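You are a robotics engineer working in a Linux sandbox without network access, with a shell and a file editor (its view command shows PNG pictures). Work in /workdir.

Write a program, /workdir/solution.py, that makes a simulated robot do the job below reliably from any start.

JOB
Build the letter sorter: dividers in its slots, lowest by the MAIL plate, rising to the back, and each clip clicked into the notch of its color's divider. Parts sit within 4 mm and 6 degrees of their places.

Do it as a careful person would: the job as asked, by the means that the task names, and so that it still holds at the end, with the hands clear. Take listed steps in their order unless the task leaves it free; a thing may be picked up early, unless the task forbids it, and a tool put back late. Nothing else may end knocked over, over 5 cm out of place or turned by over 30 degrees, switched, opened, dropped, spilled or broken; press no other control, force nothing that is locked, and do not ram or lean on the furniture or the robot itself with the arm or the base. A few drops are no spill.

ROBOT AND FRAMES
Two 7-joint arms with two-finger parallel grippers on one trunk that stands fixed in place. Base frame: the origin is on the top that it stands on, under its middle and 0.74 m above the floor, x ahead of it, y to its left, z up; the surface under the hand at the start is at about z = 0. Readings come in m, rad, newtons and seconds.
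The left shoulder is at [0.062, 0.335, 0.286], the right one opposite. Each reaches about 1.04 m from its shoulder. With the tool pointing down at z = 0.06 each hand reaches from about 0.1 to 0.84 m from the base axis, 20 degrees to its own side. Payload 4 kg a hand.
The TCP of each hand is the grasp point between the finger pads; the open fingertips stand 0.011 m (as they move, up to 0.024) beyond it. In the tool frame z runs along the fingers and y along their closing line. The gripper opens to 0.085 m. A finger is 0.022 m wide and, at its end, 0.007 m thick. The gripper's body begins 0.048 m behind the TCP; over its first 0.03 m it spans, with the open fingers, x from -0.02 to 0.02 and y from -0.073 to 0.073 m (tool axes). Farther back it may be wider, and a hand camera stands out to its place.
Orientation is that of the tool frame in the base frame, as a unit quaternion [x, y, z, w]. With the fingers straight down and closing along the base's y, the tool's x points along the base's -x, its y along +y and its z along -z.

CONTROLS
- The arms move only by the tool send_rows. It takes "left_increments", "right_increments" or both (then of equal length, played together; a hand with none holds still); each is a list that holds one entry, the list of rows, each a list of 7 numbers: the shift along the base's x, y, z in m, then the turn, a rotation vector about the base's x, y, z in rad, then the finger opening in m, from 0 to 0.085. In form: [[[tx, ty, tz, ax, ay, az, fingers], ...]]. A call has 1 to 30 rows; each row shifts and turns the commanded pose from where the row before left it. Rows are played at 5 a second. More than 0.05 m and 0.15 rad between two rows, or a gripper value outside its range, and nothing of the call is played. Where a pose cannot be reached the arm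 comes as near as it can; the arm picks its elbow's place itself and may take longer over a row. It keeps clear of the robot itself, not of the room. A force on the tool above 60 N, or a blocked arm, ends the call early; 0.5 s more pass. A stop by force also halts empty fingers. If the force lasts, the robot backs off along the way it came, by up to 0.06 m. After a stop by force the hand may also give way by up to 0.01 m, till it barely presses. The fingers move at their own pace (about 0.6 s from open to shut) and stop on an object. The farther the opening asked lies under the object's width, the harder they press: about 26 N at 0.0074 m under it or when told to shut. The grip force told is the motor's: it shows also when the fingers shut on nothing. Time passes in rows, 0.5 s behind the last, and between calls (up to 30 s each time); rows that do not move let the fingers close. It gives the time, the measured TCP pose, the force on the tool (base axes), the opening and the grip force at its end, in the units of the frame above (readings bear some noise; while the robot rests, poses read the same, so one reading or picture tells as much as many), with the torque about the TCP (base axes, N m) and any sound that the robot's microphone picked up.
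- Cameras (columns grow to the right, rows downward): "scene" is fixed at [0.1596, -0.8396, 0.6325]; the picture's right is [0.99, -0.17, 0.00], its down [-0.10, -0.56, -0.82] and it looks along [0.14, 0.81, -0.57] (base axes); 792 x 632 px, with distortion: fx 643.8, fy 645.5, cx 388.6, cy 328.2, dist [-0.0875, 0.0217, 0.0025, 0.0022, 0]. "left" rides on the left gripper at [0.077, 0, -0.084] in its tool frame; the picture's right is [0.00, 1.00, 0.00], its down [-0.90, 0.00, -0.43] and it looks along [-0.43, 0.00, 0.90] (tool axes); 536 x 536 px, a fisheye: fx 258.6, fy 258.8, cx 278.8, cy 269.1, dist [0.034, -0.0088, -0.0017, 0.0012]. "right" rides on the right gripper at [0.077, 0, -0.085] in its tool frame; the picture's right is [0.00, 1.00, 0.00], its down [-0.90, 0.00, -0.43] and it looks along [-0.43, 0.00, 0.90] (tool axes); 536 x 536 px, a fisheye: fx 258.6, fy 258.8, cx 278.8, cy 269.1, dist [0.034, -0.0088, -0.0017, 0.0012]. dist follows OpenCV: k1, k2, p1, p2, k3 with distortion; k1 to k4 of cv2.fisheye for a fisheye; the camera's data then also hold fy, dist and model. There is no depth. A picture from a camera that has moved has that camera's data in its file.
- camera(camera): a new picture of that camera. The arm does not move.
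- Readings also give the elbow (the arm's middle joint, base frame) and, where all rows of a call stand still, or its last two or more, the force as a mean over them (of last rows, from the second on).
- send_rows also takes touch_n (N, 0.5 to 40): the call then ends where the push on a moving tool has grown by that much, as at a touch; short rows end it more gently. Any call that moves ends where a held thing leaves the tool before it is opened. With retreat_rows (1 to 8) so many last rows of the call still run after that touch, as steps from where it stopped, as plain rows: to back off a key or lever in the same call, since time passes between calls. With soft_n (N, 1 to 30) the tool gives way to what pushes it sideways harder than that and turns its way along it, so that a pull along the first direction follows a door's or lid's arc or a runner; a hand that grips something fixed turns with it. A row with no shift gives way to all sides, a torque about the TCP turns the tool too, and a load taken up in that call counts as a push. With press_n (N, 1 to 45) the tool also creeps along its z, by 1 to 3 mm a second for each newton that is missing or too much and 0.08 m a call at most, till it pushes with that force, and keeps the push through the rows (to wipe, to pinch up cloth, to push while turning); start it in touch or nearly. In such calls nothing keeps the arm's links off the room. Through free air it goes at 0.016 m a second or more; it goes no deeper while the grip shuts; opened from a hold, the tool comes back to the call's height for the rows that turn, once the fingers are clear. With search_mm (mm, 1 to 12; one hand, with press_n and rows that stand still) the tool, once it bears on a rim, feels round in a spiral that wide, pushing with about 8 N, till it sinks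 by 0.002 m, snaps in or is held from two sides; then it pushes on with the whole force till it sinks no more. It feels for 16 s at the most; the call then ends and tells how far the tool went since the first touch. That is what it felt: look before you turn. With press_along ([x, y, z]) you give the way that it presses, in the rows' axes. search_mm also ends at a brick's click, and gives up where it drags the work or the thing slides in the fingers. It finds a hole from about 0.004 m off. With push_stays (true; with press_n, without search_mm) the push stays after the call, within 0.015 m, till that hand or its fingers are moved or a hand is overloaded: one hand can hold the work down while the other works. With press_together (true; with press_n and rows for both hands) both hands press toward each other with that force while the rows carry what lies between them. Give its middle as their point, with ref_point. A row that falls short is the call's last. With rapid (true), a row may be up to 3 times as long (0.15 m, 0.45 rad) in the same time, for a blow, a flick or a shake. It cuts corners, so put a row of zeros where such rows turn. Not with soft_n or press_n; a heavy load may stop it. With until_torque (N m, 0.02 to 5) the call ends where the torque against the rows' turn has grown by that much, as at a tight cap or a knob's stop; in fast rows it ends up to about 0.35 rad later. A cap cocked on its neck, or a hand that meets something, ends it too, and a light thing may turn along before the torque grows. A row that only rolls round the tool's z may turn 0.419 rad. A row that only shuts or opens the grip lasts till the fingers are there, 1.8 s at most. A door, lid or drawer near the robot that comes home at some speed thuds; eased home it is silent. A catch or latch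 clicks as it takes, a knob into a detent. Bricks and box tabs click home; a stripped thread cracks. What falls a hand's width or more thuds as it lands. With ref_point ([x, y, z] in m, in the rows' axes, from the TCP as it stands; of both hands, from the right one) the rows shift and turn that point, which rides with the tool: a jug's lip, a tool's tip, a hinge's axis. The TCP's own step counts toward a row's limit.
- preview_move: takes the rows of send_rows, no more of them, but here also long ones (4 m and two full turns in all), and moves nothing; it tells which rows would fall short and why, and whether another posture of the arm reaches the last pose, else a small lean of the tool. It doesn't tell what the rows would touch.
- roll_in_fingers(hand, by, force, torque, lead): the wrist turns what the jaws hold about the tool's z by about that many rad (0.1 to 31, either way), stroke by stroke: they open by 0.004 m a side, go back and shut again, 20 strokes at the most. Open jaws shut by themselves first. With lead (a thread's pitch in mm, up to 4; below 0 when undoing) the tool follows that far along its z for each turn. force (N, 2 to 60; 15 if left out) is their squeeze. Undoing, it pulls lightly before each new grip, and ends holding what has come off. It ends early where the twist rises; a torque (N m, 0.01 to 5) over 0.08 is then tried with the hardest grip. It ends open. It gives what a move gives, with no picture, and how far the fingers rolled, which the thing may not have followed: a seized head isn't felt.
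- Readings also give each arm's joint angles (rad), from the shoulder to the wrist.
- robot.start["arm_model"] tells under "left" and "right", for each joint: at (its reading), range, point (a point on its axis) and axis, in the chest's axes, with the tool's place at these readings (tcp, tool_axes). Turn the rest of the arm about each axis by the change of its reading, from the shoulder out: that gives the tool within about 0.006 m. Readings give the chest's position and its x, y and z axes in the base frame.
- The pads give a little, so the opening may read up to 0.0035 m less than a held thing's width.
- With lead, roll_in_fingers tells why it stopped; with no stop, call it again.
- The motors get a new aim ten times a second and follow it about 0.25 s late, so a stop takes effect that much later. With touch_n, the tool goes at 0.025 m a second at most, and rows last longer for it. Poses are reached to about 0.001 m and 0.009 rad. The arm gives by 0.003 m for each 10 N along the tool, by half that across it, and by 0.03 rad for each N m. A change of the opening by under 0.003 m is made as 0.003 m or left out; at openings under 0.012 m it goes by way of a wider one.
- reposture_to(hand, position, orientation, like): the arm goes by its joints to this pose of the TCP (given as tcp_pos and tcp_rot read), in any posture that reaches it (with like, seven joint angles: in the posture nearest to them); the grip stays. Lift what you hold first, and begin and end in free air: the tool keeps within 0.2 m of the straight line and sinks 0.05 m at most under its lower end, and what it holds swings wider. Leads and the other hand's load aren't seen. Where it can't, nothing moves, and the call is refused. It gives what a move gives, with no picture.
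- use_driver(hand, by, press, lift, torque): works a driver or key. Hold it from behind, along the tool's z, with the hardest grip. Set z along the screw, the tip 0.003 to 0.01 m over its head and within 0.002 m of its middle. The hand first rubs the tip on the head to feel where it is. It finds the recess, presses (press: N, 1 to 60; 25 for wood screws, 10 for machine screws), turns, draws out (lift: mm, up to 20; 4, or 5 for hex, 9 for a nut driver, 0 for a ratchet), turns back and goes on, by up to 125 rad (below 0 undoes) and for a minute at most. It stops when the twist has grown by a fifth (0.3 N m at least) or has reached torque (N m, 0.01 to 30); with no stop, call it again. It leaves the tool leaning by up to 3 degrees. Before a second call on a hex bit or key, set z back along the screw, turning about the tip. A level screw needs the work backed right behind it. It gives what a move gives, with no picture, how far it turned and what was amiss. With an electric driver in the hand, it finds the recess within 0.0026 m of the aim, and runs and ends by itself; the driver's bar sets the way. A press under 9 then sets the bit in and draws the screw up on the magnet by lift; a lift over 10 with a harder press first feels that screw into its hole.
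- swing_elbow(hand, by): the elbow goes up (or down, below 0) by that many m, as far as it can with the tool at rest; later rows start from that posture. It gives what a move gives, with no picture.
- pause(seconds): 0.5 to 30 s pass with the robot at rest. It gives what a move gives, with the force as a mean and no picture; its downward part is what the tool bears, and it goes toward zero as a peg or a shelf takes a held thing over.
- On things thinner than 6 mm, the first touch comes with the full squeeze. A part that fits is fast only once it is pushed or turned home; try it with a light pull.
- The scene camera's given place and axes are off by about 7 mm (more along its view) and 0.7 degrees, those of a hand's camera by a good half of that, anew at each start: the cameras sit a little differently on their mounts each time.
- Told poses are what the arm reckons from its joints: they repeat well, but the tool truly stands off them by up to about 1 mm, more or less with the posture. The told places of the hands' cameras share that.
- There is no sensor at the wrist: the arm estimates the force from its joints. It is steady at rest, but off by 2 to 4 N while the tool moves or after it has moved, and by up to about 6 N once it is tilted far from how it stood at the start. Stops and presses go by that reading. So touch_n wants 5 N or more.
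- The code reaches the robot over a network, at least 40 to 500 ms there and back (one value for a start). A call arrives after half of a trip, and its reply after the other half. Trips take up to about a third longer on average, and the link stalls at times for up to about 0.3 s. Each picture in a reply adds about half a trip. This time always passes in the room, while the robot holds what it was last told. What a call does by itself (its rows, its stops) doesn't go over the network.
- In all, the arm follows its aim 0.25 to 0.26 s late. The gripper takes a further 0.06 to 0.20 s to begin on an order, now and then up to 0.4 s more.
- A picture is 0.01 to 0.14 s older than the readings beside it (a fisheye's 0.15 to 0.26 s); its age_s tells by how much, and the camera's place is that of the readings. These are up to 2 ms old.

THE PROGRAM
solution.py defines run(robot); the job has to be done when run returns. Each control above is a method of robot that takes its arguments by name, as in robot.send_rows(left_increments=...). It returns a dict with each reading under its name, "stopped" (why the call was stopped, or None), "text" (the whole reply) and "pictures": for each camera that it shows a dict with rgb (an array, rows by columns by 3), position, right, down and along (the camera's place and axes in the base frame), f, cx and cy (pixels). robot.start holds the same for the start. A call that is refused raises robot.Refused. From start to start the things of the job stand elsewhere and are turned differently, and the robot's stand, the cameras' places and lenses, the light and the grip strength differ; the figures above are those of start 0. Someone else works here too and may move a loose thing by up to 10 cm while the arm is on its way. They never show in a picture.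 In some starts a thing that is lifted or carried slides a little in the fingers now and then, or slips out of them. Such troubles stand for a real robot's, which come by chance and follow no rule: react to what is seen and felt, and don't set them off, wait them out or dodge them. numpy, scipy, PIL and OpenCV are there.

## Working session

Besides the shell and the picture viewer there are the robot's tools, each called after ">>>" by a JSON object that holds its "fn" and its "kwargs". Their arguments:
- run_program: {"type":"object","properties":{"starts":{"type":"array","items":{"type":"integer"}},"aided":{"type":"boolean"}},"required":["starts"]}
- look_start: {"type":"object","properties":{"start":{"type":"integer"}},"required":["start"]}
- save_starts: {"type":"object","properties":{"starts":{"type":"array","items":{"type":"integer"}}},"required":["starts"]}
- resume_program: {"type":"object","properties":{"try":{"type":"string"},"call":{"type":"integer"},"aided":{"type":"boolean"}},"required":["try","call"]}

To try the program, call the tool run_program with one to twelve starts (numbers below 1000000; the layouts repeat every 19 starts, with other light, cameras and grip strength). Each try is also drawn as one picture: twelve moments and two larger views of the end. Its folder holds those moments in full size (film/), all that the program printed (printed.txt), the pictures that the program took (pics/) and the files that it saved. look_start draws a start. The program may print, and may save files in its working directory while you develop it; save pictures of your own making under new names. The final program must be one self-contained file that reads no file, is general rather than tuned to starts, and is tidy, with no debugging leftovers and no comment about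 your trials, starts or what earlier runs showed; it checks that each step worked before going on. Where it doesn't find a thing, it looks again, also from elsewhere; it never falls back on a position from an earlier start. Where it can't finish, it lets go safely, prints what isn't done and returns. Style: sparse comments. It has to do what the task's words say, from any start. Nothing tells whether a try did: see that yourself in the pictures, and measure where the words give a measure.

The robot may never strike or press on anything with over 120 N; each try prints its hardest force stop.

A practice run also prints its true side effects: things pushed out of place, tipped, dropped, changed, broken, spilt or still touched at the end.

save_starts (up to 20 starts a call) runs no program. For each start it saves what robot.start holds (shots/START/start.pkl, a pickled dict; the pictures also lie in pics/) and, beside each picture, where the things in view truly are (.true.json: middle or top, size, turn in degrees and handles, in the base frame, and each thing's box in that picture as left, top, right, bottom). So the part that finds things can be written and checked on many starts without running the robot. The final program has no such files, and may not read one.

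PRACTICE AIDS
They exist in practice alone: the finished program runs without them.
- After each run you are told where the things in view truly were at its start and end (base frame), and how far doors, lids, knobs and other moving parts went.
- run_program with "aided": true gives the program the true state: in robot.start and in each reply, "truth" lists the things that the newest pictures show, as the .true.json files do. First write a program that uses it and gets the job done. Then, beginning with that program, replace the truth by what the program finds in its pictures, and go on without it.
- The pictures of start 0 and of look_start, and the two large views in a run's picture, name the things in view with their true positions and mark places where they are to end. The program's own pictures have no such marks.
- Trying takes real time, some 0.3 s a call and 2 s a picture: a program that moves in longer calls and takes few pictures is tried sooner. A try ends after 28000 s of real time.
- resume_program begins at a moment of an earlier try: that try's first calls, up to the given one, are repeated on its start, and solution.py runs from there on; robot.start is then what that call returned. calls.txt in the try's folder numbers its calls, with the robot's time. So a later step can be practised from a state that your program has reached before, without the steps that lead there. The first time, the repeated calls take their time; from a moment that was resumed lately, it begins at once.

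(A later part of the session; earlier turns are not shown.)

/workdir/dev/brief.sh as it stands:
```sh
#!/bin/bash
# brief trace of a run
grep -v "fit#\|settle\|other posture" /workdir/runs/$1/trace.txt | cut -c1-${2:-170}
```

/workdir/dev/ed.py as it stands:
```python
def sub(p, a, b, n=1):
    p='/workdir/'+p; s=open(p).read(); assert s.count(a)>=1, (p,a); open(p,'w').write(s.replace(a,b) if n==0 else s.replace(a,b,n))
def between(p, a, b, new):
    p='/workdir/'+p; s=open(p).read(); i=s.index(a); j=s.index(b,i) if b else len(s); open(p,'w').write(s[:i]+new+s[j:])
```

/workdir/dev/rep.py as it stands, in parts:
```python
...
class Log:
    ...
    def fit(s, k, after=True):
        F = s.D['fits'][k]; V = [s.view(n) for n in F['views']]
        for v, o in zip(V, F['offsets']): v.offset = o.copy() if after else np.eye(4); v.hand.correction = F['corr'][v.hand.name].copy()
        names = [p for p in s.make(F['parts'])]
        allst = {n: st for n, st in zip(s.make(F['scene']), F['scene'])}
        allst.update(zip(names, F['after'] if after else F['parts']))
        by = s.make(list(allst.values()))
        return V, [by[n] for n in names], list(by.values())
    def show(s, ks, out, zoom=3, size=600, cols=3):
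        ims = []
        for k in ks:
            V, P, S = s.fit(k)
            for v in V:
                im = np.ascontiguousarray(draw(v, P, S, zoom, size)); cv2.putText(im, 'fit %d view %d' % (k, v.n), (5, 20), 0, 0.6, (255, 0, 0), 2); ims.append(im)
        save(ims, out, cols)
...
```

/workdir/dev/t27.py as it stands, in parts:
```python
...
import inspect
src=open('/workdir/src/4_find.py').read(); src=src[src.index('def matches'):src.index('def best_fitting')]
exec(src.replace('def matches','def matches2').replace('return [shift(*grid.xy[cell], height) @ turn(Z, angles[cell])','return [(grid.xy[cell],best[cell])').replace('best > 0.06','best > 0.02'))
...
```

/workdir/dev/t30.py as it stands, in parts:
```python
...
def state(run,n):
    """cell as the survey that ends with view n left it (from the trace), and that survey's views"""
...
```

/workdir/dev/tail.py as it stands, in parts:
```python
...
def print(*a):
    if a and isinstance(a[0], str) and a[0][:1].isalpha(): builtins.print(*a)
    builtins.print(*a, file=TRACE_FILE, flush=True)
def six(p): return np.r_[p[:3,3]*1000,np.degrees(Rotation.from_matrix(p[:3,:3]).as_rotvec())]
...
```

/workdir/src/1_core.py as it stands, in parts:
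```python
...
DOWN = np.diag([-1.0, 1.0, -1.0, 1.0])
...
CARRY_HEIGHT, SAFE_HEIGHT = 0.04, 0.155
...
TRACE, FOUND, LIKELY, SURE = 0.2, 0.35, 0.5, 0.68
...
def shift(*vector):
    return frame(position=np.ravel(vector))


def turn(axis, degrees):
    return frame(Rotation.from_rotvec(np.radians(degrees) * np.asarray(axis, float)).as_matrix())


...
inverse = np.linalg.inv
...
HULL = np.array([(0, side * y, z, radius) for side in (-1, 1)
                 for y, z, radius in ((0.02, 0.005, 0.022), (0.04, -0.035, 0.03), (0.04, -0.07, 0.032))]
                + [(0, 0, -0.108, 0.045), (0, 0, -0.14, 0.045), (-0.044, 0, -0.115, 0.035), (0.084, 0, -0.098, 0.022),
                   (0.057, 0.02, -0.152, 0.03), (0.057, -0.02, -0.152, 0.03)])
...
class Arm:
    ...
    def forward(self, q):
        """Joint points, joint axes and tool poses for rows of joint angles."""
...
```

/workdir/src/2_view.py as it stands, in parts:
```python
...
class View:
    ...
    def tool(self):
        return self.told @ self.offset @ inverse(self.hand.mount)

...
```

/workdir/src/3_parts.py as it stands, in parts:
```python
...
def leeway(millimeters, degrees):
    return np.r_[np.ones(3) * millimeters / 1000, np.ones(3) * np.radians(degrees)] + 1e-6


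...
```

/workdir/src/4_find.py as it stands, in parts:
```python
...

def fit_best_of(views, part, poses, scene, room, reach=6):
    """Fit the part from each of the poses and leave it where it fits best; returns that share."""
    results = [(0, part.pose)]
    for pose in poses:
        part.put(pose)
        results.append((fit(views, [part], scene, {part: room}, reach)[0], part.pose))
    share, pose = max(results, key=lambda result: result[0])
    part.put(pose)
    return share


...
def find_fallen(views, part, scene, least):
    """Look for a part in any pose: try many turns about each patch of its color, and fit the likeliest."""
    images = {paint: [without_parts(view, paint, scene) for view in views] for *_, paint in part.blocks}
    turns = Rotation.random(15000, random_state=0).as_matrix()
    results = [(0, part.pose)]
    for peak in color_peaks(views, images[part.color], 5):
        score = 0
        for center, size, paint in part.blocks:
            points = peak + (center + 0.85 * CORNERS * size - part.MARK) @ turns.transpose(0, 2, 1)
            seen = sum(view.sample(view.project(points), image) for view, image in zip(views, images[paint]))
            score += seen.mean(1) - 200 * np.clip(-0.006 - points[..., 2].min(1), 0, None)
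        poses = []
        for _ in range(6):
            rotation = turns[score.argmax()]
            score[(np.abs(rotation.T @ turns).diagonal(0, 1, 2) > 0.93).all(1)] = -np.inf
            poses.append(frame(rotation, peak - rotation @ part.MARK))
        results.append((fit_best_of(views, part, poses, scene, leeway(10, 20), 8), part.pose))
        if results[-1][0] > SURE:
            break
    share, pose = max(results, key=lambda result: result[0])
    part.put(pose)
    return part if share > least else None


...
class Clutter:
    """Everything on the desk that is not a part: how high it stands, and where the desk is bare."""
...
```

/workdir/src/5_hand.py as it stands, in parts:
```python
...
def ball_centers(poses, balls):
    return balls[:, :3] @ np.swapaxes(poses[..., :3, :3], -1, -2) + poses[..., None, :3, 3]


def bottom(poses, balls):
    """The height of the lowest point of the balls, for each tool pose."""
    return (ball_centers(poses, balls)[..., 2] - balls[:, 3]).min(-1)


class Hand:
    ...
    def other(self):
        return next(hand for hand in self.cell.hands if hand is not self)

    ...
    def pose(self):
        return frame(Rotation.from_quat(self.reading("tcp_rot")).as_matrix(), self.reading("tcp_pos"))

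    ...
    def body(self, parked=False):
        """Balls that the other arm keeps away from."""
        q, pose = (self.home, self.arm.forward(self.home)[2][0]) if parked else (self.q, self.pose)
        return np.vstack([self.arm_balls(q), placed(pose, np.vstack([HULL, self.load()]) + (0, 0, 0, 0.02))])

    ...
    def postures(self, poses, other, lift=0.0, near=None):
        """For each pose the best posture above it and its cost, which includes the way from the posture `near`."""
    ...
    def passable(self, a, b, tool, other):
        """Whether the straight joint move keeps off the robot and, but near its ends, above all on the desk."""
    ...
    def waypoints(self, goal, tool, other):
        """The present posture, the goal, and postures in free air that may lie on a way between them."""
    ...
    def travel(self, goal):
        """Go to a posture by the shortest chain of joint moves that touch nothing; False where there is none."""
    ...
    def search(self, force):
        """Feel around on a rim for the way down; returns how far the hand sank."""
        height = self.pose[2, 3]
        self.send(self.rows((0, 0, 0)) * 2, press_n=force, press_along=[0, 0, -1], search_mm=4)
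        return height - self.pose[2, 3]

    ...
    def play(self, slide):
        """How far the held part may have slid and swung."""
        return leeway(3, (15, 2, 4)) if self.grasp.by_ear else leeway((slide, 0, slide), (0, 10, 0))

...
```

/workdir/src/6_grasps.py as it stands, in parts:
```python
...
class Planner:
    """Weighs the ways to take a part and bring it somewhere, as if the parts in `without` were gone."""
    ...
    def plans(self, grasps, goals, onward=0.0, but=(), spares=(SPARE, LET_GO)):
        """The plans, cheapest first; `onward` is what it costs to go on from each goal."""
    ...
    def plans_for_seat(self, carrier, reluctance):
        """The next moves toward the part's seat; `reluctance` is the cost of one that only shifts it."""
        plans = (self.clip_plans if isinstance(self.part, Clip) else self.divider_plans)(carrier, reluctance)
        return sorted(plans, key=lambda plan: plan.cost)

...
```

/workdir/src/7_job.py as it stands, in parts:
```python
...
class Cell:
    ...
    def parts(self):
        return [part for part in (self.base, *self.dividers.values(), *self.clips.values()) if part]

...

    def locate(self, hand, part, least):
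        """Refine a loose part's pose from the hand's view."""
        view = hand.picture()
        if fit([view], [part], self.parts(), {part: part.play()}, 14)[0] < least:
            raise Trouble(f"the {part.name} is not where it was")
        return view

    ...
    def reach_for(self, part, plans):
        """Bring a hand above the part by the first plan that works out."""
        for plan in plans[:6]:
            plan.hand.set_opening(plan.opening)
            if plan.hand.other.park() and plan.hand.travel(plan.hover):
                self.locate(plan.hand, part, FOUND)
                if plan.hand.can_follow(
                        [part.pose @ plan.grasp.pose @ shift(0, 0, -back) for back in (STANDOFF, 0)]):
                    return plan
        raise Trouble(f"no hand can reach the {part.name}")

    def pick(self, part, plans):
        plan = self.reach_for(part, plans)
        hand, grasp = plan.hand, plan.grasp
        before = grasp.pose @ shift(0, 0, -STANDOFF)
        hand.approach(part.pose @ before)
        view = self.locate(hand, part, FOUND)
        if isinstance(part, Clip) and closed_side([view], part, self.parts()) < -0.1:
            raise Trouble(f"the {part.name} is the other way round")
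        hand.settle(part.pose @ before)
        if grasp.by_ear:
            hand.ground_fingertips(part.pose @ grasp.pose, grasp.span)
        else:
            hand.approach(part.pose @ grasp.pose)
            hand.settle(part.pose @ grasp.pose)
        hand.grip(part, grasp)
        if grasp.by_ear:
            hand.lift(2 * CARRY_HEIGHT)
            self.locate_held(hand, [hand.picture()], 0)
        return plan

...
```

```bash
cd /workdir/dev && cat rep.py | head -70; cat sv.py | head -40; dev=1; cd ..; dev/brief.sh 025_start10 200 | grep -B12 -A3 "Looking again" | cut -c1-200; dev/brief.sh 025_start1 200 | grep -B12 -A3 "met something"; dev/brief.sh 023_start30 200 | grep -B12 -A3 "met something"
```

```text
exec(open('/workdir/dev/off.py').read())
class Log:
    def __init__(s, run):
        s.dir = run if os.path.isdir(run) else glob.glob('/workdir/runs/%s' % run)[0]
        s.D = D = pickle.load(open(s.dir + '/log.pkl', 'rb'))
        s.robot = FakeRobot(); s.robot.start = D['start']
        s.cell = Cell(s.robot); s.H = {h.name: h for h in s.cell.hands}; s.cache = {}
        s.files = [f for f in sorted(glob.glob(s.dir + '/pics/*.png'), key=lambda f: int(os.path.basename(f).split('_')[0])) if not os.path.basename(f).startswith('000')]
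    def view(s, n, corr=True):
        v = s.D['views'][n]; h = s.H[v['hand']]
        s.cell.reply = v['reply']; h.mounts = list(v['mounts'])
        if corr: h.correction = v['corr'].copy()
        if n not in s.cache:
            pic = dict(v['pic'])
            if 'rgb' not in pic: pic['rgb'] = cv2.imread(s.files[v.get('k', n)])[..., ::-1]
            s.cache[n] = View(pic, h); s.cache[n].n = n
        return s.cache[n]
    def make(s, states):
        out = []
        for kind, color, height, pose, carried in states:
            p = Base(pose.copy()) if kind == 'Base' else Divider(color, height, pose.copy()) if kind == 'Divider' else Clip(color, pose.copy())
            p.names = carried; out.append(p)
        by = {p.name: p for p in out}
        for p in out:
            for n in p.names:
                if n in by: p.carried.append(by[n])
        return by
    def fit(s, k, after=True):
        F = s.D['fits'][k]; V = [s.view(n) for n in F['views']]
        for v, o in zip(V, F['offsets']): v.offset = o.copy() if after else np.eye(4); v.hand.correction = F['corr'][v.hand.name].copy()
        names = [p for p in s.make(F['parts'])]
        allst = {n: st for n, st in zip(s.make(F['scene']), F['scene'])}
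        allst.update(zip(names, F['after'] if after else F['parts']))
        by = s.make(list(allst.values()))
        return V, [by[n] for n in names], list(by.values())
    def show(s, ks, out, zoom=3, size=600, cols=3):
        ims = []
        for k in ks:
            V, P, S = s.fit(k)
            for v in V:
                im = np.ascontiguousarray(draw(v, P, S, zoom, size)); cv2.putText(im, 'fit %d view %d' % (k, v.n), (5, 20), 0, 0.6, (255, 0, 0), 2); ims.append(im)
        save(ims, out, cols)
def save(ims, out, cols=3):
    h, w = max(i.shape[0] for i in ims), max(i.shape[1] for i in ims)
    ims = [np.pad(i, ((0, h - i.shape[0]), (0, w - i.shape[1]), (0, 0))) for i in ims]
    ims += [np.zeros_like(ims[0])] * (-len(ims) % cols)
    cv2.imwrite('/workdir/tmp/' + out, np.vstack([np.hstack(ims[i:i + cols]) for i in range(0, len(ims), cols)])[..., ::-1])
def surveyed(L, first, last, k):
    """cell with the scene of fit k and a survey made of views first..last"""
    c=L.cell; V0,P,S=L.fit(k); by={p.name:p for p in S}
    c.base=by['base']; c.front=-c.base.pose[:3,1]; c.dividers={d.color:d for d in sorted([p for p in S if isinstance(p,Divider)],key=lambda d:d.height)}; c.heights={k:d.height for k,d in c.dividers.items()}
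    c.clips={p.color:p for p in S if isinstance(p,Clip)}
    V=[L.view(n) for n in range(first,last+1)]
    for h in c.hands: h.correction=L.D['views'][-1 if L.D['views'][-1]['hand']==h.name else max(i for i,v in enumerate(L.D['views']) if v['hand']==h.name)]['corr'].copy()
    return c,V
def clutter_image(c):
    C=c.clutter; im=np.zeros((*C.heights.shape,3),np.uint8)
    im[...,0]=np.clip(C.heights*1700,0,255); im[...,1]=np.clip(C.bare*4000,0,200); im[...,2]=(C.heights>0)*90
    im=cv2.resize(im,None,fx=3,fy=3,interpolation=cv2.INTER_NEAREST)
    for p in c.parts():
        cv2.polylines(im,[cv2.convexHull(((p.corners()[:,:2]-Grid.LOW)/0.005*3+1)[:,::-1].astype(np.int32))],True,(255,255,255),1)
    return np.ascontiguousarray(im[::-1,::-1])
exec(open('rep.py').read())
import re,time
def surveys(run):
    """(views, base pose, seated colors, clicked colors) per logged survey"""
    tr=open(f'/workdir/runs/{run}/trace.txt').read().split('\n'); seated,clicked=[],[]; cur=None; out=[]; first=True; prev=0; busy=False
    for i,l in enumerate(tr):
        m=re.search(r'(seat_divider|click_on \w+|push_home) (\w+)',l)
        if m: cur=m.group(2)
        if 'free_clip' in l: break
        if 'in slot True' in l and cur not in seated: seated.append(cur)
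        if 'press True' in l and cur not in clicked: clicked.append(cur)
        m=re.search(r'surveyed cpu \d+ views\.\.(\d+)',l)
        if m:
            n=int(m.group(1)); b=re.search(r'base\s+\[([^\]]*)\] yaw (\S+)',tr[i+1]); p=np.array(b.group(1).split(),float)/1000
            rng=range(0,9) if n<18 else range(n-8,n+1)
            out.append((rng,n,shift(p)@turn(Z,float(b.group(2))),list(seated),list(clicked)))
    return out
def setup(L,rng,n,pose,seated,clicked):
    c=L.cell; V=[L.view(k) for k in rng]; V=[v for v in V if abs(v.told[2,3]-0.35)<0.02]
    for h in c.hands: h.correction=[v for v in L.D['views'][:n+1] if v['hand']==h.name][-1]['corr'].copy()
    if n<18:
        for h in c.hands: h.correction=next(v for v in L.D['views'][n+1:] if v['hand']==h.name)['corr'].copy()
    c.base=base=Base(pose); c.front=-base.pose[:3,1]; c.heights=dict(zip(COLORS,DIVIDER_HEIGHTS)); c.dividers={}; c.clips={}; c.clicked=set(clicked)
    for col in seated:
        d=Divider(col,c.heights[col],np.eye(4)); d.put(d.seat(base)); base.carried.append(d); c.dividers[col]=d
        if col in clicked:
            k=Clip(col,np.eye(4)); k.put(k.seat(d)); d.carried=[k]; c.clips[col]=k
    return c,V
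RUNS=[os.path.basename(p) for p in sorted(glob.glob('/workdir/runs/0[12]*')) if os.path.exists(p+'/trace.txt') and os.path.exists(p+'/log.pkl') and os.path.basename(p)[:3] in ('017','018','019','022')]
if __name__=='__main__':
  R=[]
  for run in RUNS:
    S=surveys(run)[:7]
    if not S: continue
    L=Log(run)
    for s in S:
        c,V=setup(L,*s); base=c.base
        near=sorted(V,key=lambda v:np.linalg.norm((v.eye-carry(base.pose,(0,-0.04,0)))[:2]))[:2]
        for col in COLORS:
            d=c.dividers.get(col) or Divider(col,c.heights[col],np.eye(4))
   260 seat_divider green divider
       plans 192 cpu 1.4 [(0.47, 'right', [-5.0, 0.0, -5.0], 12, [0.28, 0.14, 0.11])]
       shut to 0.0 reads 4.1 [1.6, -0.1, 1.4]
       grip right 0.0041 22.3 [1.6, -0.1, 1.4]
   279 insert right green divider
       low way True z [147. 177. 202.] n 19
       DROP green divider 0.6496560016860224 [285. 244. 183.]
       no look left [0.46 0.18 0.19]
       held [17.1, -0.0, 3.7, -177.7, -0.0, 28.5] corr [-0.32, -1.67, 2.81, -0.39, 0.38, 0.02]
       feel 4.8 of 23.0 off [0.6, 0.6, 13.5] 
       search 17.7 off [-0.7, -0.7, -3.0]   it sank and bears again, or is held from two sides; the commanded pose is now the measured one
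       in slot False
Looking again: the green divider is not to be seen in the fingers.
   323 back_off 
   332 set_down right
       low way True z [172. 190. 261.] n 24
--
   812 mount_clip yellow clip yellow divider
       plans 0 cpu 0.0 []
       plans 24 cpu 1.2 [(2.49, 'left', [0.0, -19.0, 0.0], 0, [0.16, -0.14, 0.01])]
       shut to 28.0 reads 40.0 [1.1, -0.9, 1.1]
       grip left 0.04 25.8 [1.1, -0.9, 1.1]
   836 set_down left
       low way True z [67. 67. 67.] n 25
       feel 36.0 of 45.0  snap
       plans 3 cpu 0.5 [(1.12, 'left', [0.0, -19.0, 15.0], 45, [0.16, -0.1, 0.01])]
       no travel left [ 1.    0.59 -0.56  1.56  0.34  1.08  1.5 ] [ 2.39  0.83  0.94  1.69  0.18  0.94 -1.74]
       no travel left [ 1.    0.59 -0.56  1.56  0.34  1.08  1.5 ] [2.39 0.83 0.94 1.69 0.18 0.94 1.4 ]
       no travel left [ 1.    0.59 -0.56  1.56  0.34  1.08  1.5 ] [ 2.44  0.91  0.96  1.68  0.24  0.96 -1.83]
Looking again: no hand can reach the yellow clip.
   854 back_off 
   926 surveyed cpu 11 views..94 corr [[-1.0, -1.7, 2.8, -0.4, 0.5, 0.0], [1.9, -2.5, 2.1, -0.2, 0.5, 0.2]]
        base  [261.9 140.2   0.8] yaw -89.8 up [-0.  0.  1.] ['red divider', 'yellow divider', 'green divider', 'blue divider']
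        blue clip  [ 183.4 -288.3    7. ] yaw 80.1 up [ 0. -1. -0.] []
   134 seat_divider red divider
       plans 79 cpu 0.5 [(1.0, 'left', [-5.0, 0.0, 3.0], 12, [0.17, 0.09, 0.07])]
       shut to 0.0 reads 4.0 [1.1, 2.4, 2.7]
       grip left 0.004 25.3 [1.1, 2.4, 2.7]
   184 insert left red divider
       low way True z [123. 133. 148.] n 19
       held [-5.8, 0.0, 3.5, -0.0, -167.6, 0.0] corr [-0.68, 4.89, 2.68, 0.16, 0.09, -0.07]
       feel 16.7 of 23.0 off [-0.1, 0.4, 0.3] 
       in slot True
   219 seat_divider yellow divider
       plans 32 cpu 0.5 [(1.42, 'right', [-44.0, 0.0, -7.0], 24, [0.2, 0.09, 0.09])]
Looking again: the right hand met something on its way.
   246 back_off 
   326 surveyed cpu 35 views..35 corr [[-1.4, 3.5, -3.0, -0.2, 0.1, -0.6], [-0.7, 4.9, 2.7, 0.2, 0.1, -0.1]]
        base  [212.   89.5   0.4] yaw -89.9 up [0. 0. 1.] ['red divider']
        blue divider 0.113 [259.2 189.4 122.9] yaw 90.2 up [ 0. -0.  1.] []
        red clip  [287.1 -23.7   6.6] yaw 153.6 up [ 0. -1.  0.] []
        yellow clip  [ 175.8 -324.9    6.8] yaw 59.4 up [-0.  1. -0.] []
        green clip  [ 226.2 -160.3    6.6] yaw 51.6 up [ 0. -1. -0.] []
        blue clip  [ 277.1 -149.8   12.1] yaw 72.8 up [-0. -0.  1.] []
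   524 mount_clip red clip red divider
       plans 4 cpu 0.7 [(2.06, 'left', [0.0, -20.0, 14.0], 38, [0.5, -0.01, 0.01])]
       grip left 0.04 43.0 [-1.4, -0.4, 0.5]
   564 set_down left
       low way True z [67. 74. 77.] n 41
       feel 7.5 of 45.0  
       plans 18 cpu 0.2 [(0.2, 'right', [0.0, 0.0, 23.0], 0, [0.18, 0.19, 0.07])]
Looking again: the right hand met something on its way.
   608 back_off 
   711 surveyed cpu 18 views..66 corr [[-0.2, -3.2, -2.0, -0.1, 0.4, 0.2], [0.5, -3.1, 13.0, 0.1, 0.3, 0.2]]
        base  [217.5 189.6   0.7] yaw -89.8 up [-0.  0.  1.] ['red divider', 'yellow divider', 'green divider', 'blue divider']
```

```bash
cd /workdir && grep -A12 "219 seat_divider" runs/025_start1/trace.txt | cut -c1-200; awk '$2>215 && $2<250' runs/025_start1/calls.txt; grep -A10 "326 surveyed" runs/025_start1/trace.txt | cut -c1-150; grep -A10 "134 surveyed" runs/025_start1/trace.txt | cut -c1-150; ls runs/025_start1/film; cat dev/off.py
```

```text
   219 seat_divider yellow divider
       plans 32 cpu 0.5 [(1.42, 'right', [-44.0, 0.0, -7.0], 24, [0.2, 0.09, 0.09])]
      fit#8 [23] yellow divider 0.38 [0.1, 3.7, 0.0, 0.0, -0.0, -3.5]
      fit#9 [24] yellow divider 0.45 [0.1, 0.2, 0.0, 0.0, -0.0, -1.6]
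       settle [-0.2, -0.0, 0.6, 0.4, -0.0, 0.4]
Looking again: the right hand met something on its way.
   246 back_off 
       other posture right [-0.06 -0.01  0.1   1.64 -0.08  1.42 -0.75] [ 0.1  -0.01  0.26  1.65 -0.08  1.42 -0.76]
       other posture left [ 0.79  0.04  0.12  1.96 -0.01  1.14  2.48] [ 0.57  0.04 -0.11  1.96  0.01  1.14  2.46]
       other posture left [ 0.64 -0.04  0.14  2.04  0.01  1.14  2.64] [ 0.47 -0.03 -0.02  2.04 -0.    1.14  2.65]
   326 surveyed cpu 35 views..35 corr [[-1.4, 3.5, -3.0, -0.2, 0.1, -0.6], [-0.7, 4.9, 2.7, 0.2, 0.1, -0.1]]
        base  [212.   89.5   0.4] yaw -89.9 up [0. 0. 1.] ['red divider']
        red divider 0.065 [170.   89.7  74.4] yaw 90.1 up [-0. -0.  1.] []
97 215.2 s reposture_to
98 216.7 s reposture_to
99 218.7 s send_rows
100 220.8 s send_rows
101 225.5 s reposture_to
102 231.8 s reposture_to
103 234.0 s reposture_to
104 235.1 s pause
105 235.2 s camera
106 235.3 s preview_move
107 240.2 s send_rows
108 241.3 s pause
109 241.4 s camera
110 242.2 s send_rows
111 243.0 s send_rows
112 243.8 s send_rows
113 245.1 s send_rows
114 246.2 s send_rows
115 247.8 s send_rows
   326 surveyed cpu 35 views..35 corr [[-1.4, 3.5, -3.0, -0.2, 0.1, -0.6], [-0.7, 4.9, 2.7, 0.2, 0.1, -0.1]]
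        base  [212.   89.5   0.4] yaw -89.9 up [0. 0. 1.] ['red divider']
        red divider 0.065 [170.   89.7  74.4] yaw 90.1 up [-0. -0.  1.] []
        yellow divider 0.081 [160.8 312.3  86.4] yaw 94.4 up [-0.  0.  1.] []
        green divider 0.097 [220.7 316.1 102.3] yaw 94.4 up [-0.  0.  1.] []
        blue divider 0.113 [ 249.9 -109.7  118.9] yaw 101.4 up [ 0. -0.  1.] []
        red clip  [ 324.4 -258.5    7. ] yaw 149.9 up [-0.  1.  0.] []
        yellow clip  [ 188.6 -378.2    7.1] yaw 95.9 up [ 0.  1. -0.] []
        green clip  [ 237.2 -244.7    7. ] yaw 13.7 up [ 0. -1.  0.] []
        blue clip  [ 183.6 -288.6    6.9] yaw 80.2 up [ 0. -1. -0.] []
   326 seat_divider yellow divider
   134 surveyed cpu 32 views..16 corr [[-1.4, 3.5, -3.0, -0.2, 0.1, -0.6], [-0.3, 4.9, 2.7, 0.2, 0.0, -0.1]]
        base  [211.7  89.4   0.1] yaw -89.9 up [ 0. -0.  1.] []
        red divider 0.065 [ 190.9 -122.    71. ] yaw 101.4 up [-0.  0.  1.] []
        yellow divider 0.081 [161.  311.3  86.2] yaw 94.3 up [-0.  0.  1.] []
        green divider 0.097 [220.7 315.8 102.2] yaw 94.2 up [-0.  0.  1.] []
        blue divider 0.113 [ 249.6 -109.4  119. ] yaw 101.4 up [-0. -0.  1.] []
        red clip  [ 324.2 -257.9    7. ] yaw 150.3 up [-0.  1. -0.] []
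        yellow clip  [ 187.9 -378.3    6.6] yaw 94.8 up [ 0.  1. -0.] []
        green clip  [ 236.9 -244.6    6.9] yaw 13.6 up [ 0. -1. -0.] []
        blue clip  [ 183.4 -288.3    7. ] yaw 80.1 up [ 0. -1. -0.] []
   134 seat_divider red divider
00_0s.png
01_33s.png
02_75s.png
03_100s.png
04_174s.png
05_219s.png
06_315s.png
07_420s.png
08_581s.png
09_735s.png
10_979s.png
11_1044s.png
import glob, pickle, sys, os, json
from cam import tile, grid
for f in sorted(glob.glob('/workdir/src/[1-8]_*.py')): exec(compile(open(f).read(),f,'exec'))
np.set_printoptions(precision=2,suppress=True,linewidth=200)
class FakeRobot:
    class Refused(Exception): pass
class FakeCell:
    def __init__(s,start):
        s.robot=FakeRobot(); s.robot.start=start; s.reply=start; s.hands=[Hand('right',s),Hand('left',s)]
def load_survey(f):
    D=pickle.load(open(f,'rb')); st=dict(D['start'],pictures=D['startpics'])
    c=FakeCell(st); H={h.name:h for h in c.hands}; V=[]
    for v in D['views']:
        c.reply=v['reply']; w=View(v['pic'],H[v['hand']]); w.tag=v['tag']; V.append(w)
    T={t['name']:t for v in D['views'] for t in v['reply'].get('truth',[])}
    T.update({t['name']:t for t in D['truth']})
    return c,V,T
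SURVEYS=sorted(glob.glob('/workdir/runs/00[67]*/data.pkl'))
def u8(v): return np.clip(v.rgb*200,0,255).astype(np.uint8)
def draw(view,parts,scene,zoom=3,size=None,paints=None):
    os_=[Outline(view,p,scene,paints) for p in parts]; os_=[o for o in os_ if len(o.local)]
    im=cv2.resize(u8(view),None,fx=zoom,fy=zoom,interpolation=cv2.INTER_CUBIC)
    pts=[]
    for o in os_:
        o.measure(3)
        uv=(view.project(o.points)+0.5)*zoom-0.5; pts.append(uv)
        for p,f,m in zip(uv,o.found,o.miss):
            cv2.circle(im,(int(p[0]*16),int(p[1]*16)),14,(0,255,255) if f and abs(m)<1.5 else (255,0,255),-1,cv2.LINE_AA,4)
    if size:
        c=np.vstack(pts).mean(0).astype(int) if pts else np.array(im.shape[:2])//2
        im=np.pad(im,((size,size),(size,size),(0,0)))[c[1]+size//2:c[1]+size+size//2,c[0]+size//2:c[0]+size+size//2]
    return im
def six(p): return np.r_[p[:3,3]*1000,np.degrees(Rotation.from_matrix(p[:3,:3]).as_rotvec())]
def true_base(T):
    b=T['letter sorter base']; return shift(b['centre'][0],b['centre'][1],0)@turn(Z,b['yaw'])
def DEBUG(*a): pass
def calibrate(c,V,T):
    for h in c.hands:
        base=Base(true_base(T)); W=[v for v in V if v.tag=='calib' and v.hand is h]
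        fit(W,[base],[],{base:leeway((10,10,0),(0,0,5)),h:leeway(4,0.4)},14)
    return base
def err(part,t):
    c=part.box()[0][:3,3]; return 'd',(c-t['centre'])*1000,'%.1f'%((heading(part.pose)-t['yaw']+90)%180-90)
```

```bash
cd /workdir/dev && python - <<'EOF'
exec(open('rep.py').read())
L=Log('025_start1'); L.show([8,9],'a.png',zoom=2,size=800,cols=2)
EOF
cd /workdir; python - <<'EOF'
import glob,re
sh=[]
for f in glob.glob('runs/02[2-5]*/trace.txt'):
    L=open(f).read().split('\n')
    for i,l in enumerate(L):
        if 'seat_divider' in l:
            out=[]
            for m in L[i+1:i+8]:
                g=re.search(r'fit#(\d+) \[\d+\] \w+ divider (\S+) (\[.*\])',m)
                if g and len(out)<2: out.append((int(g.group(1)),float(g.group(2)),eval(g.group(3))))
                if 'grip' in m: break
            if len(out)==2: sh.append((min(out[0][1],out[1][1]),f[5:-10],out))
sh.sort()
print(len(sh))
for s in sh[:25]: print(s)
EOF
```

```text
156
(0.37, '024_start1', [(8, 0.37, [0.1, 4.6, -0.0, 0.0, -0.0, -3.6]), (9, 0.38, [-0.3, -0.8, -0.0, 0.0, 0.0, 0.9])])
(0.38, '025_start1', [(8, 0.38, [0.1, 3.7, 0.0, 0.0, -0.0, -3.5]), (9, 0.45, [0.1, 0.2, 0.0, 0.0, -0.0, -1.6])])
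(0.44, '025_start3', [(86, 0.44, [-0.3, -0.2, 0.5, -0.6, 0.0, 0.0]), (87, 0.64, [0.8, -0.4, -0.1, 0.2, 0.1, 0.2])])
(0.54, '022_start27', [(10, 0.54, [0.1, -0.7, 0.0, 0.0, -0.0, -0.8]), (11, 0.8, [-0.3, 1.2, 0.0, 0.0, 0.0, 0.1])])
(0.56, '023_start31', [(12, 0.72, [0.0, -1.8, 0.0, 0.0, -0.0, -0.3]), (13, 0.56, [0.0, 0.1, 0.0, 0.0, -0.0, -0.1])])
(0.57, '022_start28', [(165, 0.71, [-0.0, -0.7, 0.0, -0.0, 0.0, 0.8]), (166, 0.57, [0.2, -0.5, -0.0, 0.0, -0.0, -0.1])])
(0.58, '025_start1', [(10, 0.58, [0.0, -0.6, 0.0, 0.0, -0.0, -0.1]), (11, 0.64, [-0.4, 0.5, -0.0, -0.0, 0.0, 0.4])])
(0.59, '022_start28', [(97, 0.79, [0.0, -1.1, 0.0, -0.0, 0.0, 0.8]), (98, 0.59, [0.3, -0.1, -0.0, 0.0, 0.0, -0.6])])
(0.6, '025_start10', [(43, 0.6, [0.0, -6.8, 0.0, -0.0, 0.0, -5.8]), (44, 0.66, [-0.1, 0.3, 0.0, -0.0, 0.0, -0.8])])
(0.62, '025_start1', [(18, 0.62, [-0.0, -0.6, -0.0, -0.0, -0.0, 0.3]), (19, 0.76, [0.0, 0.7, 0.0, 0.0, 0.0, -0.2])])
(0.63, '024_start1', [(0, 0.63, [-0.2, 0.9, -0.0, -0.0, 0.0, -0.6]), (1, 0.88, [-0.3, 0.7, 0.0, -0.0, 0.0, 0.3])])
(0.64, '024_start3', [(8, 0.64, [-0.0, -0.0, 0.0, -0.0, 0.0, -0.4]), (9, 0.71, [0.0, -0.8, 0.0, -0.0, -0.0, 0.3])])
(0.66, '025_start0', [(8, 0.74, [-0.0, 0.1, 0.0, 0.0, -0.0, 0.4]), (9, 0.66, [0.2, 0.0, 0.0, -0.0, -0.0, -0.1])])
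(0.67, '022_start29', [(10, 0.67, [0.0, -0.5, 0.0, 0.0, -0.0, 0.3]), (11, 0.77, [-0.0, -0.2, 0.0, -0.0, -0.0, -0.1])])
(0.68, '022_start25', [(10, 0.79, [-0.0, 0.1, -0.0, -0.0, -0.0, 0.2]), (11, 0.68, [0.0, 0.3, 0.0, 0.0, 0.0, 0.0])])
(0.68, '025_start7', [(8, 0.71, [-0.0, 1.2, 0.0, 0.0, -0.0, -0.2]), (9, 0.68, [0.0, -0.4, 0.0, 0.0, -0.0, -0.0])])
(0.69, '022_start26', [(10, 0.7, [0.0, 1.9, 0.0, -0.0, 0.0, 0.1]), (11, 0.69, [-0.0, 0.7, 0.0, -0.0, 0.0, -0.1])])
(0.7, '023_start31', [(0, 0.7, [0.0, -0.2, -0.0, -0.0, -0.0, -0.1]), (1, 0.75, [-0.0, -0.6, 0.0, -0.0, -0.0, 0.1])])
(0.7, '024_start0', [(40, 0.93, [-0.0, -0.8, -0.0, 0.1, -0.0, -0.0]), (41, 0.7, [-0.2, -0.4, 0.0, -0.0, 0.0, -0.1])])
(0.7, '024_start10', [(8, 0.76, [-0.0, 0.5, -0.0, -0.0, 0.0, -0.0]), (9, 0.7, [0.0, 0.5, 0.0, 0.0, -0.0, -0.2])])
(0.71, '024_start6', [(26, 0.87, [-0.0, 0.2, -0.0, 0.0, -0.0, 0.0]), (27, 0.71, [-0.1, -0.5, 0.0, -0.0, -0.0, -0.1])])
(0.71, '025_start1', [(0, 0.71, [0.0, 0.1, 0.0, -0.0, -0.0, -0.4]), (1, 0.72, [-0.0, 0.1, 0.0, -0.0, -0.0, 0.0])])
(0.72, '022_start27', [(30, 0.93, [0.1, 0.5, 0.0, 0.1, -0.0, 1.0]), (31, 0.72, [-0.0, -0.2, 0.0, 0.1, -0.0, -0.3])])
(0.72, '022_start28', [(10, 0.83, [0.0, -0.0, 0.0, -0.0, -0.0, 0.3]), (11, 0.72, [-0.0, 0.2, 0.0, -0.0, 0.0, -0.0])])
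(0.72, '024_start4', [(8, 0.77, [0.2, -0.1, 0.0, 0.0, -0.0, 0.1]), (9, 0.72, [0.1, 0.1, -0.0, 0.0, -0.0, 0.1])])
```

View /workdir/tmp/a.png

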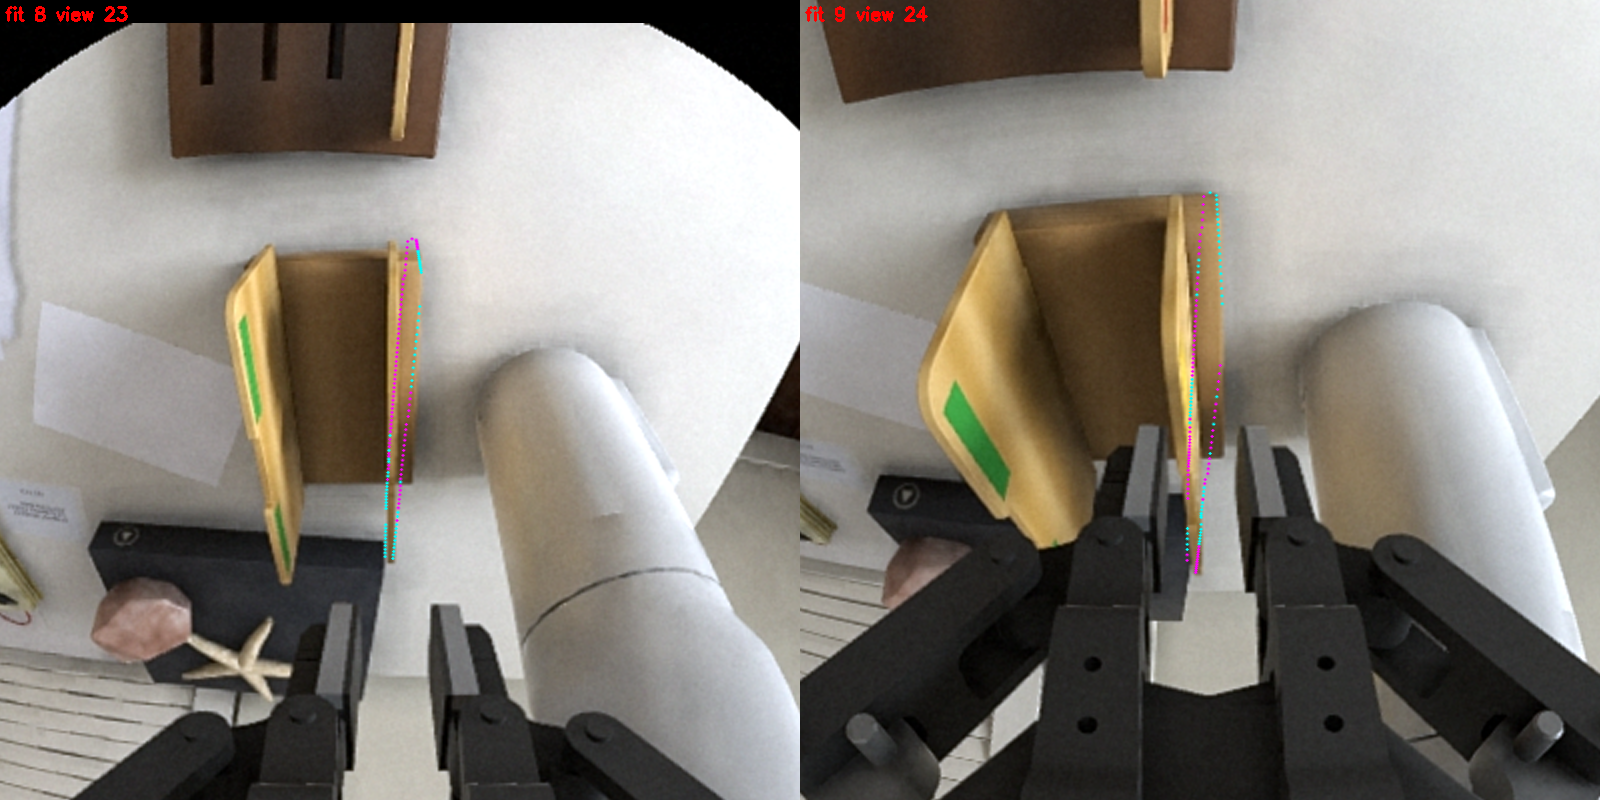

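```bash
cd /workdir/dev && cat > t40.py <<'EOF'
exec(open('rep.py').read())
import re
rows=[]
for d in sorted(glob.glob('/workdir/runs/02[2-5]*')):
    if not os.path.exists(d+'/log.pkl'): continue
    T=open(d+'/trace.txt').read().split('\n'); L=Log(d); n=0
    for i,l in enumerate(T):
        if 'plans' in l and i+1<len(T) and 'fit#' in T[i+1] and n<14:
            g=re.search(r'fit#(\d+) \[\d+\] (\w+ \w+) (\S+)',T[i+1]); k=int(g.group(1)); n+=1
            out=[]
            for reach in (4,7,14):
                V,P,S=L.fit(k,False); p=P[0]; b=p.pose.copy()
                s=fit(V,[p],S,{p:p.play()},reach)[0]; e=six(inverse(b)@p.pose)
                out.append((round(s,2),round(np.linalg.norm(e[:3]),1),round(np.linalg.norm(e[3:]),1)))
            rows.append((d[14:],k,g.group(2),out))
for r in rows:
    o=np.array(r[3])
    if np.ptp(o[:,0])>0.06 or np.ptp(o[:,1])>1 or o[:,0].min()<0.55: print(r[:3],[list(map(float,x)) for x in r[3]])
print(len(rows))
EOF
time python t40.py
```

```text
('022_start27', 10, 'yellow divider') [[0.54, 0.7, 0.8], [0.52, 0.7, 0.8], [0.54, 0.7, 0.8]]
('022_start29', 53, 'yellow clip') [[0.91, 1.0, 0.4], [0.91, 1.1, 0.2], [0.61, 2.4, 0.1]]
('023_start30', 34, 'red clip') [[0.72, 7.0, 0.2], [0.78, 11.6, 1.1], [0.76, 11.5, 0.9]]
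('024_start0', 63, 'yellow clip') [[0.63, 2.6, 5.1], [0.68, 2.6, 5.1], [0.75, 2.6, 5.3]]
('024_start0', 74, 'green clip') [[0.0, 0.0, 0.0], [0.05, 8.6, 2.1], [0.79, 24.8, 18.3]]
('024_start4', 51, 'yellow clip') [[0.77, 1.0, 0.8], [0.6, 2.2, 0.4], [0.6, 2.3, 0.2]]
('024_start7', 63, 'yellow clip') [[0.0, 0.0, 0.0], [0.0, 0.0, 0.0], [0.0, 0.0, 0.0]]
('025_start1', 8, 'yellow divider') [[0.59, 0.2, 0.2], [0.55, 0.3, 0.2], [0.38, 3.7, 3.5]]
('025_start10', 84, 'yellow clip') [[0.82, 0.3, 0.3], [0.82, 0.4, 0.6], [0.7, 2.7, 1.1]]
('025_start2', 49, 'green divider') [[0.35, 1.9, 2.7], [0.7, 5.8, 0.6], [0.7, 5.8, 0.6]]
('025_start3', 0, 'red divider') [[0.87, 0.4, 0.1], [0.82, 0.3, 0.0], [0.88, 0.1, 0.1]]
('025_start4', 52, 'yellow clip') [[0.82, 1.2, 0.3], [0.6, 3.0, 0.2], [0.61, 3.0, 0.2]]
('025_start4', 58, 'yellow clip') [[0.64, 1.0, 0.2], [0.65, 1.0, 0.4], [0.6, 3.6, 0.3]]
('025_start7', 50, 'yellow clip') [[0.0, 0.0, 0.0], [0.06, 7.2, 2.5], [0.87, 20.3, 9.2]]
327
real	2m59.198s
user	2m53.970s
sys	0m0.460s
```

```bash
cd /workdir && python - <<'EOF'
exec(open('dev/ed.py').read())
sub('src/4_find.py','''def fit_best_of(views, part, poses, scene, room, reach=6):
    """Fit the part from each of the poses and leave it where it fits best; returns that share."""
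    results = [(0, part.pose)]
    for pose in poses:
''','''def fit_best_of(views, part, poses, scene, room, reaches=(6,)):
    """Fit the part from each pose and with each reach, and leave it where it fits best; returns that share."""
    results = [(0, part.pose)]
    for pose, reach in itertools.product(poses, reaches):
''')
sub('src/4_find.py','leeway(10, 20), 8), part.pose','leeway(10, 20), [8]), part.pose')
sub('src/7_job.py','''        if fit([view], [part], self.parts(), {part: part.play()}, 14)[0] < least:''','''        if fit_best_of([view], part, [part.pose], self.parts(), part.play(), (4, 14)) < FOUND:''')
sub('src/7_job.py','def locate(self, hand, part, least):','def locate(self, hand, part):')
sub('src/7_job.py','self.locate(plan.hand, part, FOUND)','self.locate(plan.hand, part)')
sub('src/7_job.py','self.locate(hand, part, FOUND)','self.locate(hand, part)')
EOF
cd dev && cat > t41.py <<'EOF'
exec(open('t30.py').read().split("if __name__")[0])
L,c,V=state('025_start4',99); c.clutter=Clutter(V,c.parts())
k=c.clips['yellow']; P=Planner(c,k); plans=P.plans_for_seat(c.dividers['yellow'],2.2)
for p in plans: print(p.cost,p.hand.name,p.hover, p.hand.arm.forward(p.hover)[2][0][:3,3], p.hand.arm.forward(p.hover)[2][0][:3,2])
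p=plans[0]; h=p.hand; tool,other=HULL,h.other.body()
nodes=h.waypoints(p.hover,tool,other)
print(len(nodes))
def why(a,b):
    self=h
    q = np.linspace(a, b, 4 + int(np.abs(b - a).max() / 0.06))
    poses = self.arm.forward(q)[2]
    path = poses[:, :3, 3]
    dev=np.linalg.norm(path - np.linspace(path[0], path[-1], len(q)), axis=1).max()
    sink=min(path[0, 2], path[-1, 2])-path[:, 2].min()
    room = self.room(q, tool, other)
    low = bottom(poses, tool)
    needed = [low[end] - 0.004 + 0.3 * np.linalg.norm(path[:, :2] - path[end, :2], axis=1) for end in (0, -1)]
    gaps = (self.cell.gaps(ball_centers(poses, tool)) - tool[:, 3]).min(1)
    return 'dev %.2f sink %.2f room %.3f (%.3f %.3f) low %.3f gap %.3f'%(dev,sink,room.min(),room[0],room[-1],(low-np.minimum(SAFE_HEIGHT - 0.006, np.min(needed, 0))).min(),gaps.min())
for i,n in enumerate(nodes): print(i,n,h.arm.forward(n)[2][0][:3,3],'to goal',h.passable(n,nodes[1],tool,other),why(n,nodes[1]),'| from start',h.passable(nodes[0],n,tool,other))
EOF
python t41.py
```

```text
1.1154017651157018 left [ 2.32  0.89  0.92  1.54  0.14  1.   -1.69] [ 0.15 -0.18  0.18] [ 0.71 -0.   -0.71]
1.224330251909783 left [2.31 0.88 0.9  1.54 0.16 1.   1.44] [ 0.15 -0.18  0.18] [ 0.71 -0.   -0.71]
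2.0040978117990615 left [2.22 0.94 0.82 1.6  0.05 0.84 1.47] [ 0.15 -0.18  0.1 ] [ 0.62 -0.   -0.79]
2.6447832354648835 left [ 2.37  0.97  0.95  1.54  0.2   1.01 -1.77] [ 0.15 -0.18  0.18] [ 0.79 -0.   -0.62]
21
0 [-0.38  0.16 -0.07  1.45  0.01  1.53  0.31] [0.42 0.45 0.38] to goal False dev 0.18 sink 0.00 room -0.086 (0.098 0.017) low -0.001 gap 0.120 | from start True
1 [ 2.32  0.89  0.92  1.54  0.14  1.   -1.69] [ 0.15 -0.18  0.18] to goal True dev 0.00 sink 0.00 room 0.017 (0.017 0.017) low 0.006 gap 0.141 | from start False
2 [-0.38  0.16 -0.07  1.45  0.01  1.53  0.31] [0.42 0.45 0.38] to goal False dev 0.18 sink 0.00 room -0.086 (0.098 0.017) low -0.001 gap 0.120 | from start True
3 [-0.37  0.17 -0.06  1.25  0.01  1.73  0.31] [0.42 0.45 0.44] to goal False dev 0.19 sink 0.00 room -0.088 (0.098 0.017) low 0.004 gap 0.119 | from start True
4 [-0.38  0.16 -0.07  1.45  0.01  1.53  0.31] [0.42 0.45 0.38] to goal False dev 0.18 sink 0.00 room -0.086 (0.098 0.017) low -0.001 gap 0.120 | from start True
5 [-0.22  0.32 -0.14  1.25  0.04  1.58  0.08] [0.5  0.38 0.38] to goal False dev 0.15 sink 0.01 room -0.088 (0.165 0.017) low -0.005 gap 0.107 | from start True
6 [-0.16  0.07 -0.22  1.88  0.02  1.19 -0.06] [0.38 0.32 0.28] to goal False dev 0.13 sink 0.02 room -0.094 (0.160 0.017) low -0.020 gap 0.072 | from start True
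7 [-0.29  0.08 -0.12  1.54  0.01  1.52  0.17] [0.4  0.39 0.38] to goal False dev 0.16 sink 0.00 room -0.090 (0.158 0.017) low -0.002 gap 0.116 | from start True
8 [ 0.38  0.    0.16  1.6   0.1   1.62 -0.28] [0.35 0.29 0.39] to goal False dev 0.12 sink 0.00 room -0.090 (0.149 0.017) low 0.006 gap 0.127 | from start True
9 [ 0.38  0.02  0.16  1.77  0.09  1.43 -0.29] [0.35 0.29 0.33] to goal False dev 0.11 sink 0.00 room -0.092 (0.147 0.017) low 0.005 gap 0.101 | from start True
10 [ 0.4   0.23  0.15  1.53  0.06  1.47 -0.32] [0.43 0.25 0.33] to goal False dev 0.10 sink 0.00 room -0.091 (0.192 0.017) low 0.003 gap 0.121 | from start True
11 [ 0.53  0.19  0.11  1.75  0.06  1.3  -0.5 ] [0.38 0.2  0.28] to goal False dev 0.08 sink 0.01 room -0.095 (0.180 0.017) low -0.005 gap 0.086 | from start True
12 [ 0.31  0.11  0.19  1.52  0.08  1.59 -0.18] [0.4  0.31 0.38] to goal False dev 0.12 sink 0.00 room -0.090 (0.169 0.017) low 0.006 gap 0.131 | from start True
13 [ 1.31  0.1   0.42  1.7   0.2   1.54 -1.  ] [0.29 0.13 0.34] to goal False dev 0.04 sink 0.00 room -0.083 (0.129 0.017) low 0.006 gap 0.141 | from start True
14 [ 1.31  0.11  0.42  1.72  0.19  1.51 -1.  ] [0.29 0.13 0.33] to goal False dev 0.05 sink 0.00 room -0.084 (0.128 0.017) low 0.006 gap 0.141 | from start True
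15 [ 1.14  0.29  0.44  1.61  0.15  1.41 -0.83] [0.37 0.11 0.3 ] to goal False dev 0.05 sink 0.00 room -0.089 (0.135 0.017) low 0.006 gap 0.128 | from start True
16 [ 1.13  0.36  0.43  1.57  0.12  1.38 -0.82] [0.38 0.09 0.28] to goal False dev 0.05 sink 0.00 room -0.090 (0.121 0.017) low 0.006 gap 0.124 | from start True
17 [ 0.95  0.13  0.5   1.54  0.23  1.55 -0.54] [0.4  0.23 0.38] to goal False dev 0.08 sink 0.00 room -0.091 (0.178 0.017) low 0.006 gap 0.141 | from start True
18 [ 1.6   0.53  0.72  1.49  0.19  1.27 -1.06] [ 0.38 -0.02  0.28] to goal False dev 0.02 sink 0.00 room -0.091 (0.014 0.017) low 0.006 gap 0.141 | from start True
19 [ 1.68  0.11  0.89  1.68  0.45  1.36 -0.94] [0.4  0.15 0.38] to goal False dev 0.06 sink 0.00 room -0.097 (0.132 0.017) low 0.006 gap 0.141 | from start True
20 [ 2.33  0.8   0.95  1.48  0.18  1.12 -1.64] [ 0.15 -0.18  0.24] to goal True dev 0.00 sink 0.00 room 0.007 (0.007 0.017) low 0.006 gap 0.141 | from start False
```

```bash
cd /workdir/dev && cat > t42.py <<'EOF'
exec(open('t30.py').read().split("if __name__")[0])
L,c,V=state('025_start4',99); c.clutter=Clutter(V,c.parts())
rng=np.random.default_rng(0)
poses=[]
for i in range(500):
    p=np.array([rng.uniform(0.1,0.4),rng.uniform(-0.5,0.45),0.025]); tilt=rng.choice([0,15,38,45,52]); a=rng.uniform(0,360)
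    poses.append(shift(p)@turn(Z,a)@turn(Y,tilt*rng.choice([-1,1]))@DOWN)
poses=np.array(poses)
for h in c.hands:
    other=h.other.body(parked=True)
    q,cost=h.postures(poses,other); q2,cost2=h.postures(poses,other,near=h.home)
    tally={}
    for k in np.flatnonzero(np.isfinite(cost)):
        h.reposture=lambda q: True
        line=np.linspace(h.home,q[k],7); blocked=h.room(line,HULL,other)[1:].min()<0
        ok=h.travel(q[k]); 
        line=np.linspace(h.home,q2[k],7); blocked2=h.room(line,HULL,other)[1:].min()<0
        ok2=h.travel(q2[k])
        key=(bool(blocked),ok,bool(blocked2),ok2); tally[key]=tally.get(key,0)+1
        if not ok or not ok2: print(h.name,key,poses[k,:3,3],poses[k,:3,2],q[k],round(cost[k],2))
    print(h.name,tally)
EOF
time python t42.py
```

```text
right (True, False, True, False) [0.19 0.14 0.03] [ 0.74 -0.28 -0.62] [2.2  0.99 0.9  1.4  0.15 1.29 1.23] 0.13
right (True, False, True, False) [0.17 0.18 0.03] [ 0.71 -0.04 -0.71] [2.27 0.89 0.9  1.51 0.15 1.03 1.42] 0.13
right {(False, True, False, True): 254, (True, False, True, False): 2}
left (True, False, True, False) [ 0.2  -0.09  0.03] [ 0.73  0.3  -0.62] [ 2.38  1.17  1.35  1.59 -0.23  1.21 -1.56] 0.2
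left (True, False, True, False) [ 0.13 -0.19  0.03] [ 0.7  -0.12 -0.71] [ 2.4   0.87  0.93  1.61  0.16  0.88 -1.63] 0.14
left (True, False, True, False) [ 0.14 -0.15  0.03] [ 0.79  0.02 -0.62] [2.24 0.8  0.57 1.62 0.54 1.12 1.03] 0.09
left (True, False, True, False) [ 0.11 -0.17  0.03] [ 0.69 -0.13 -0.71] [ 2.47  0.84  0.95  1.69  0.18  0.86 -1.66] 0.14
left {(False, True, False, True): 213, (True, False, True, False): 4}
real	0m18.595s
user	0m18.329s
sys	0m0.253s
```

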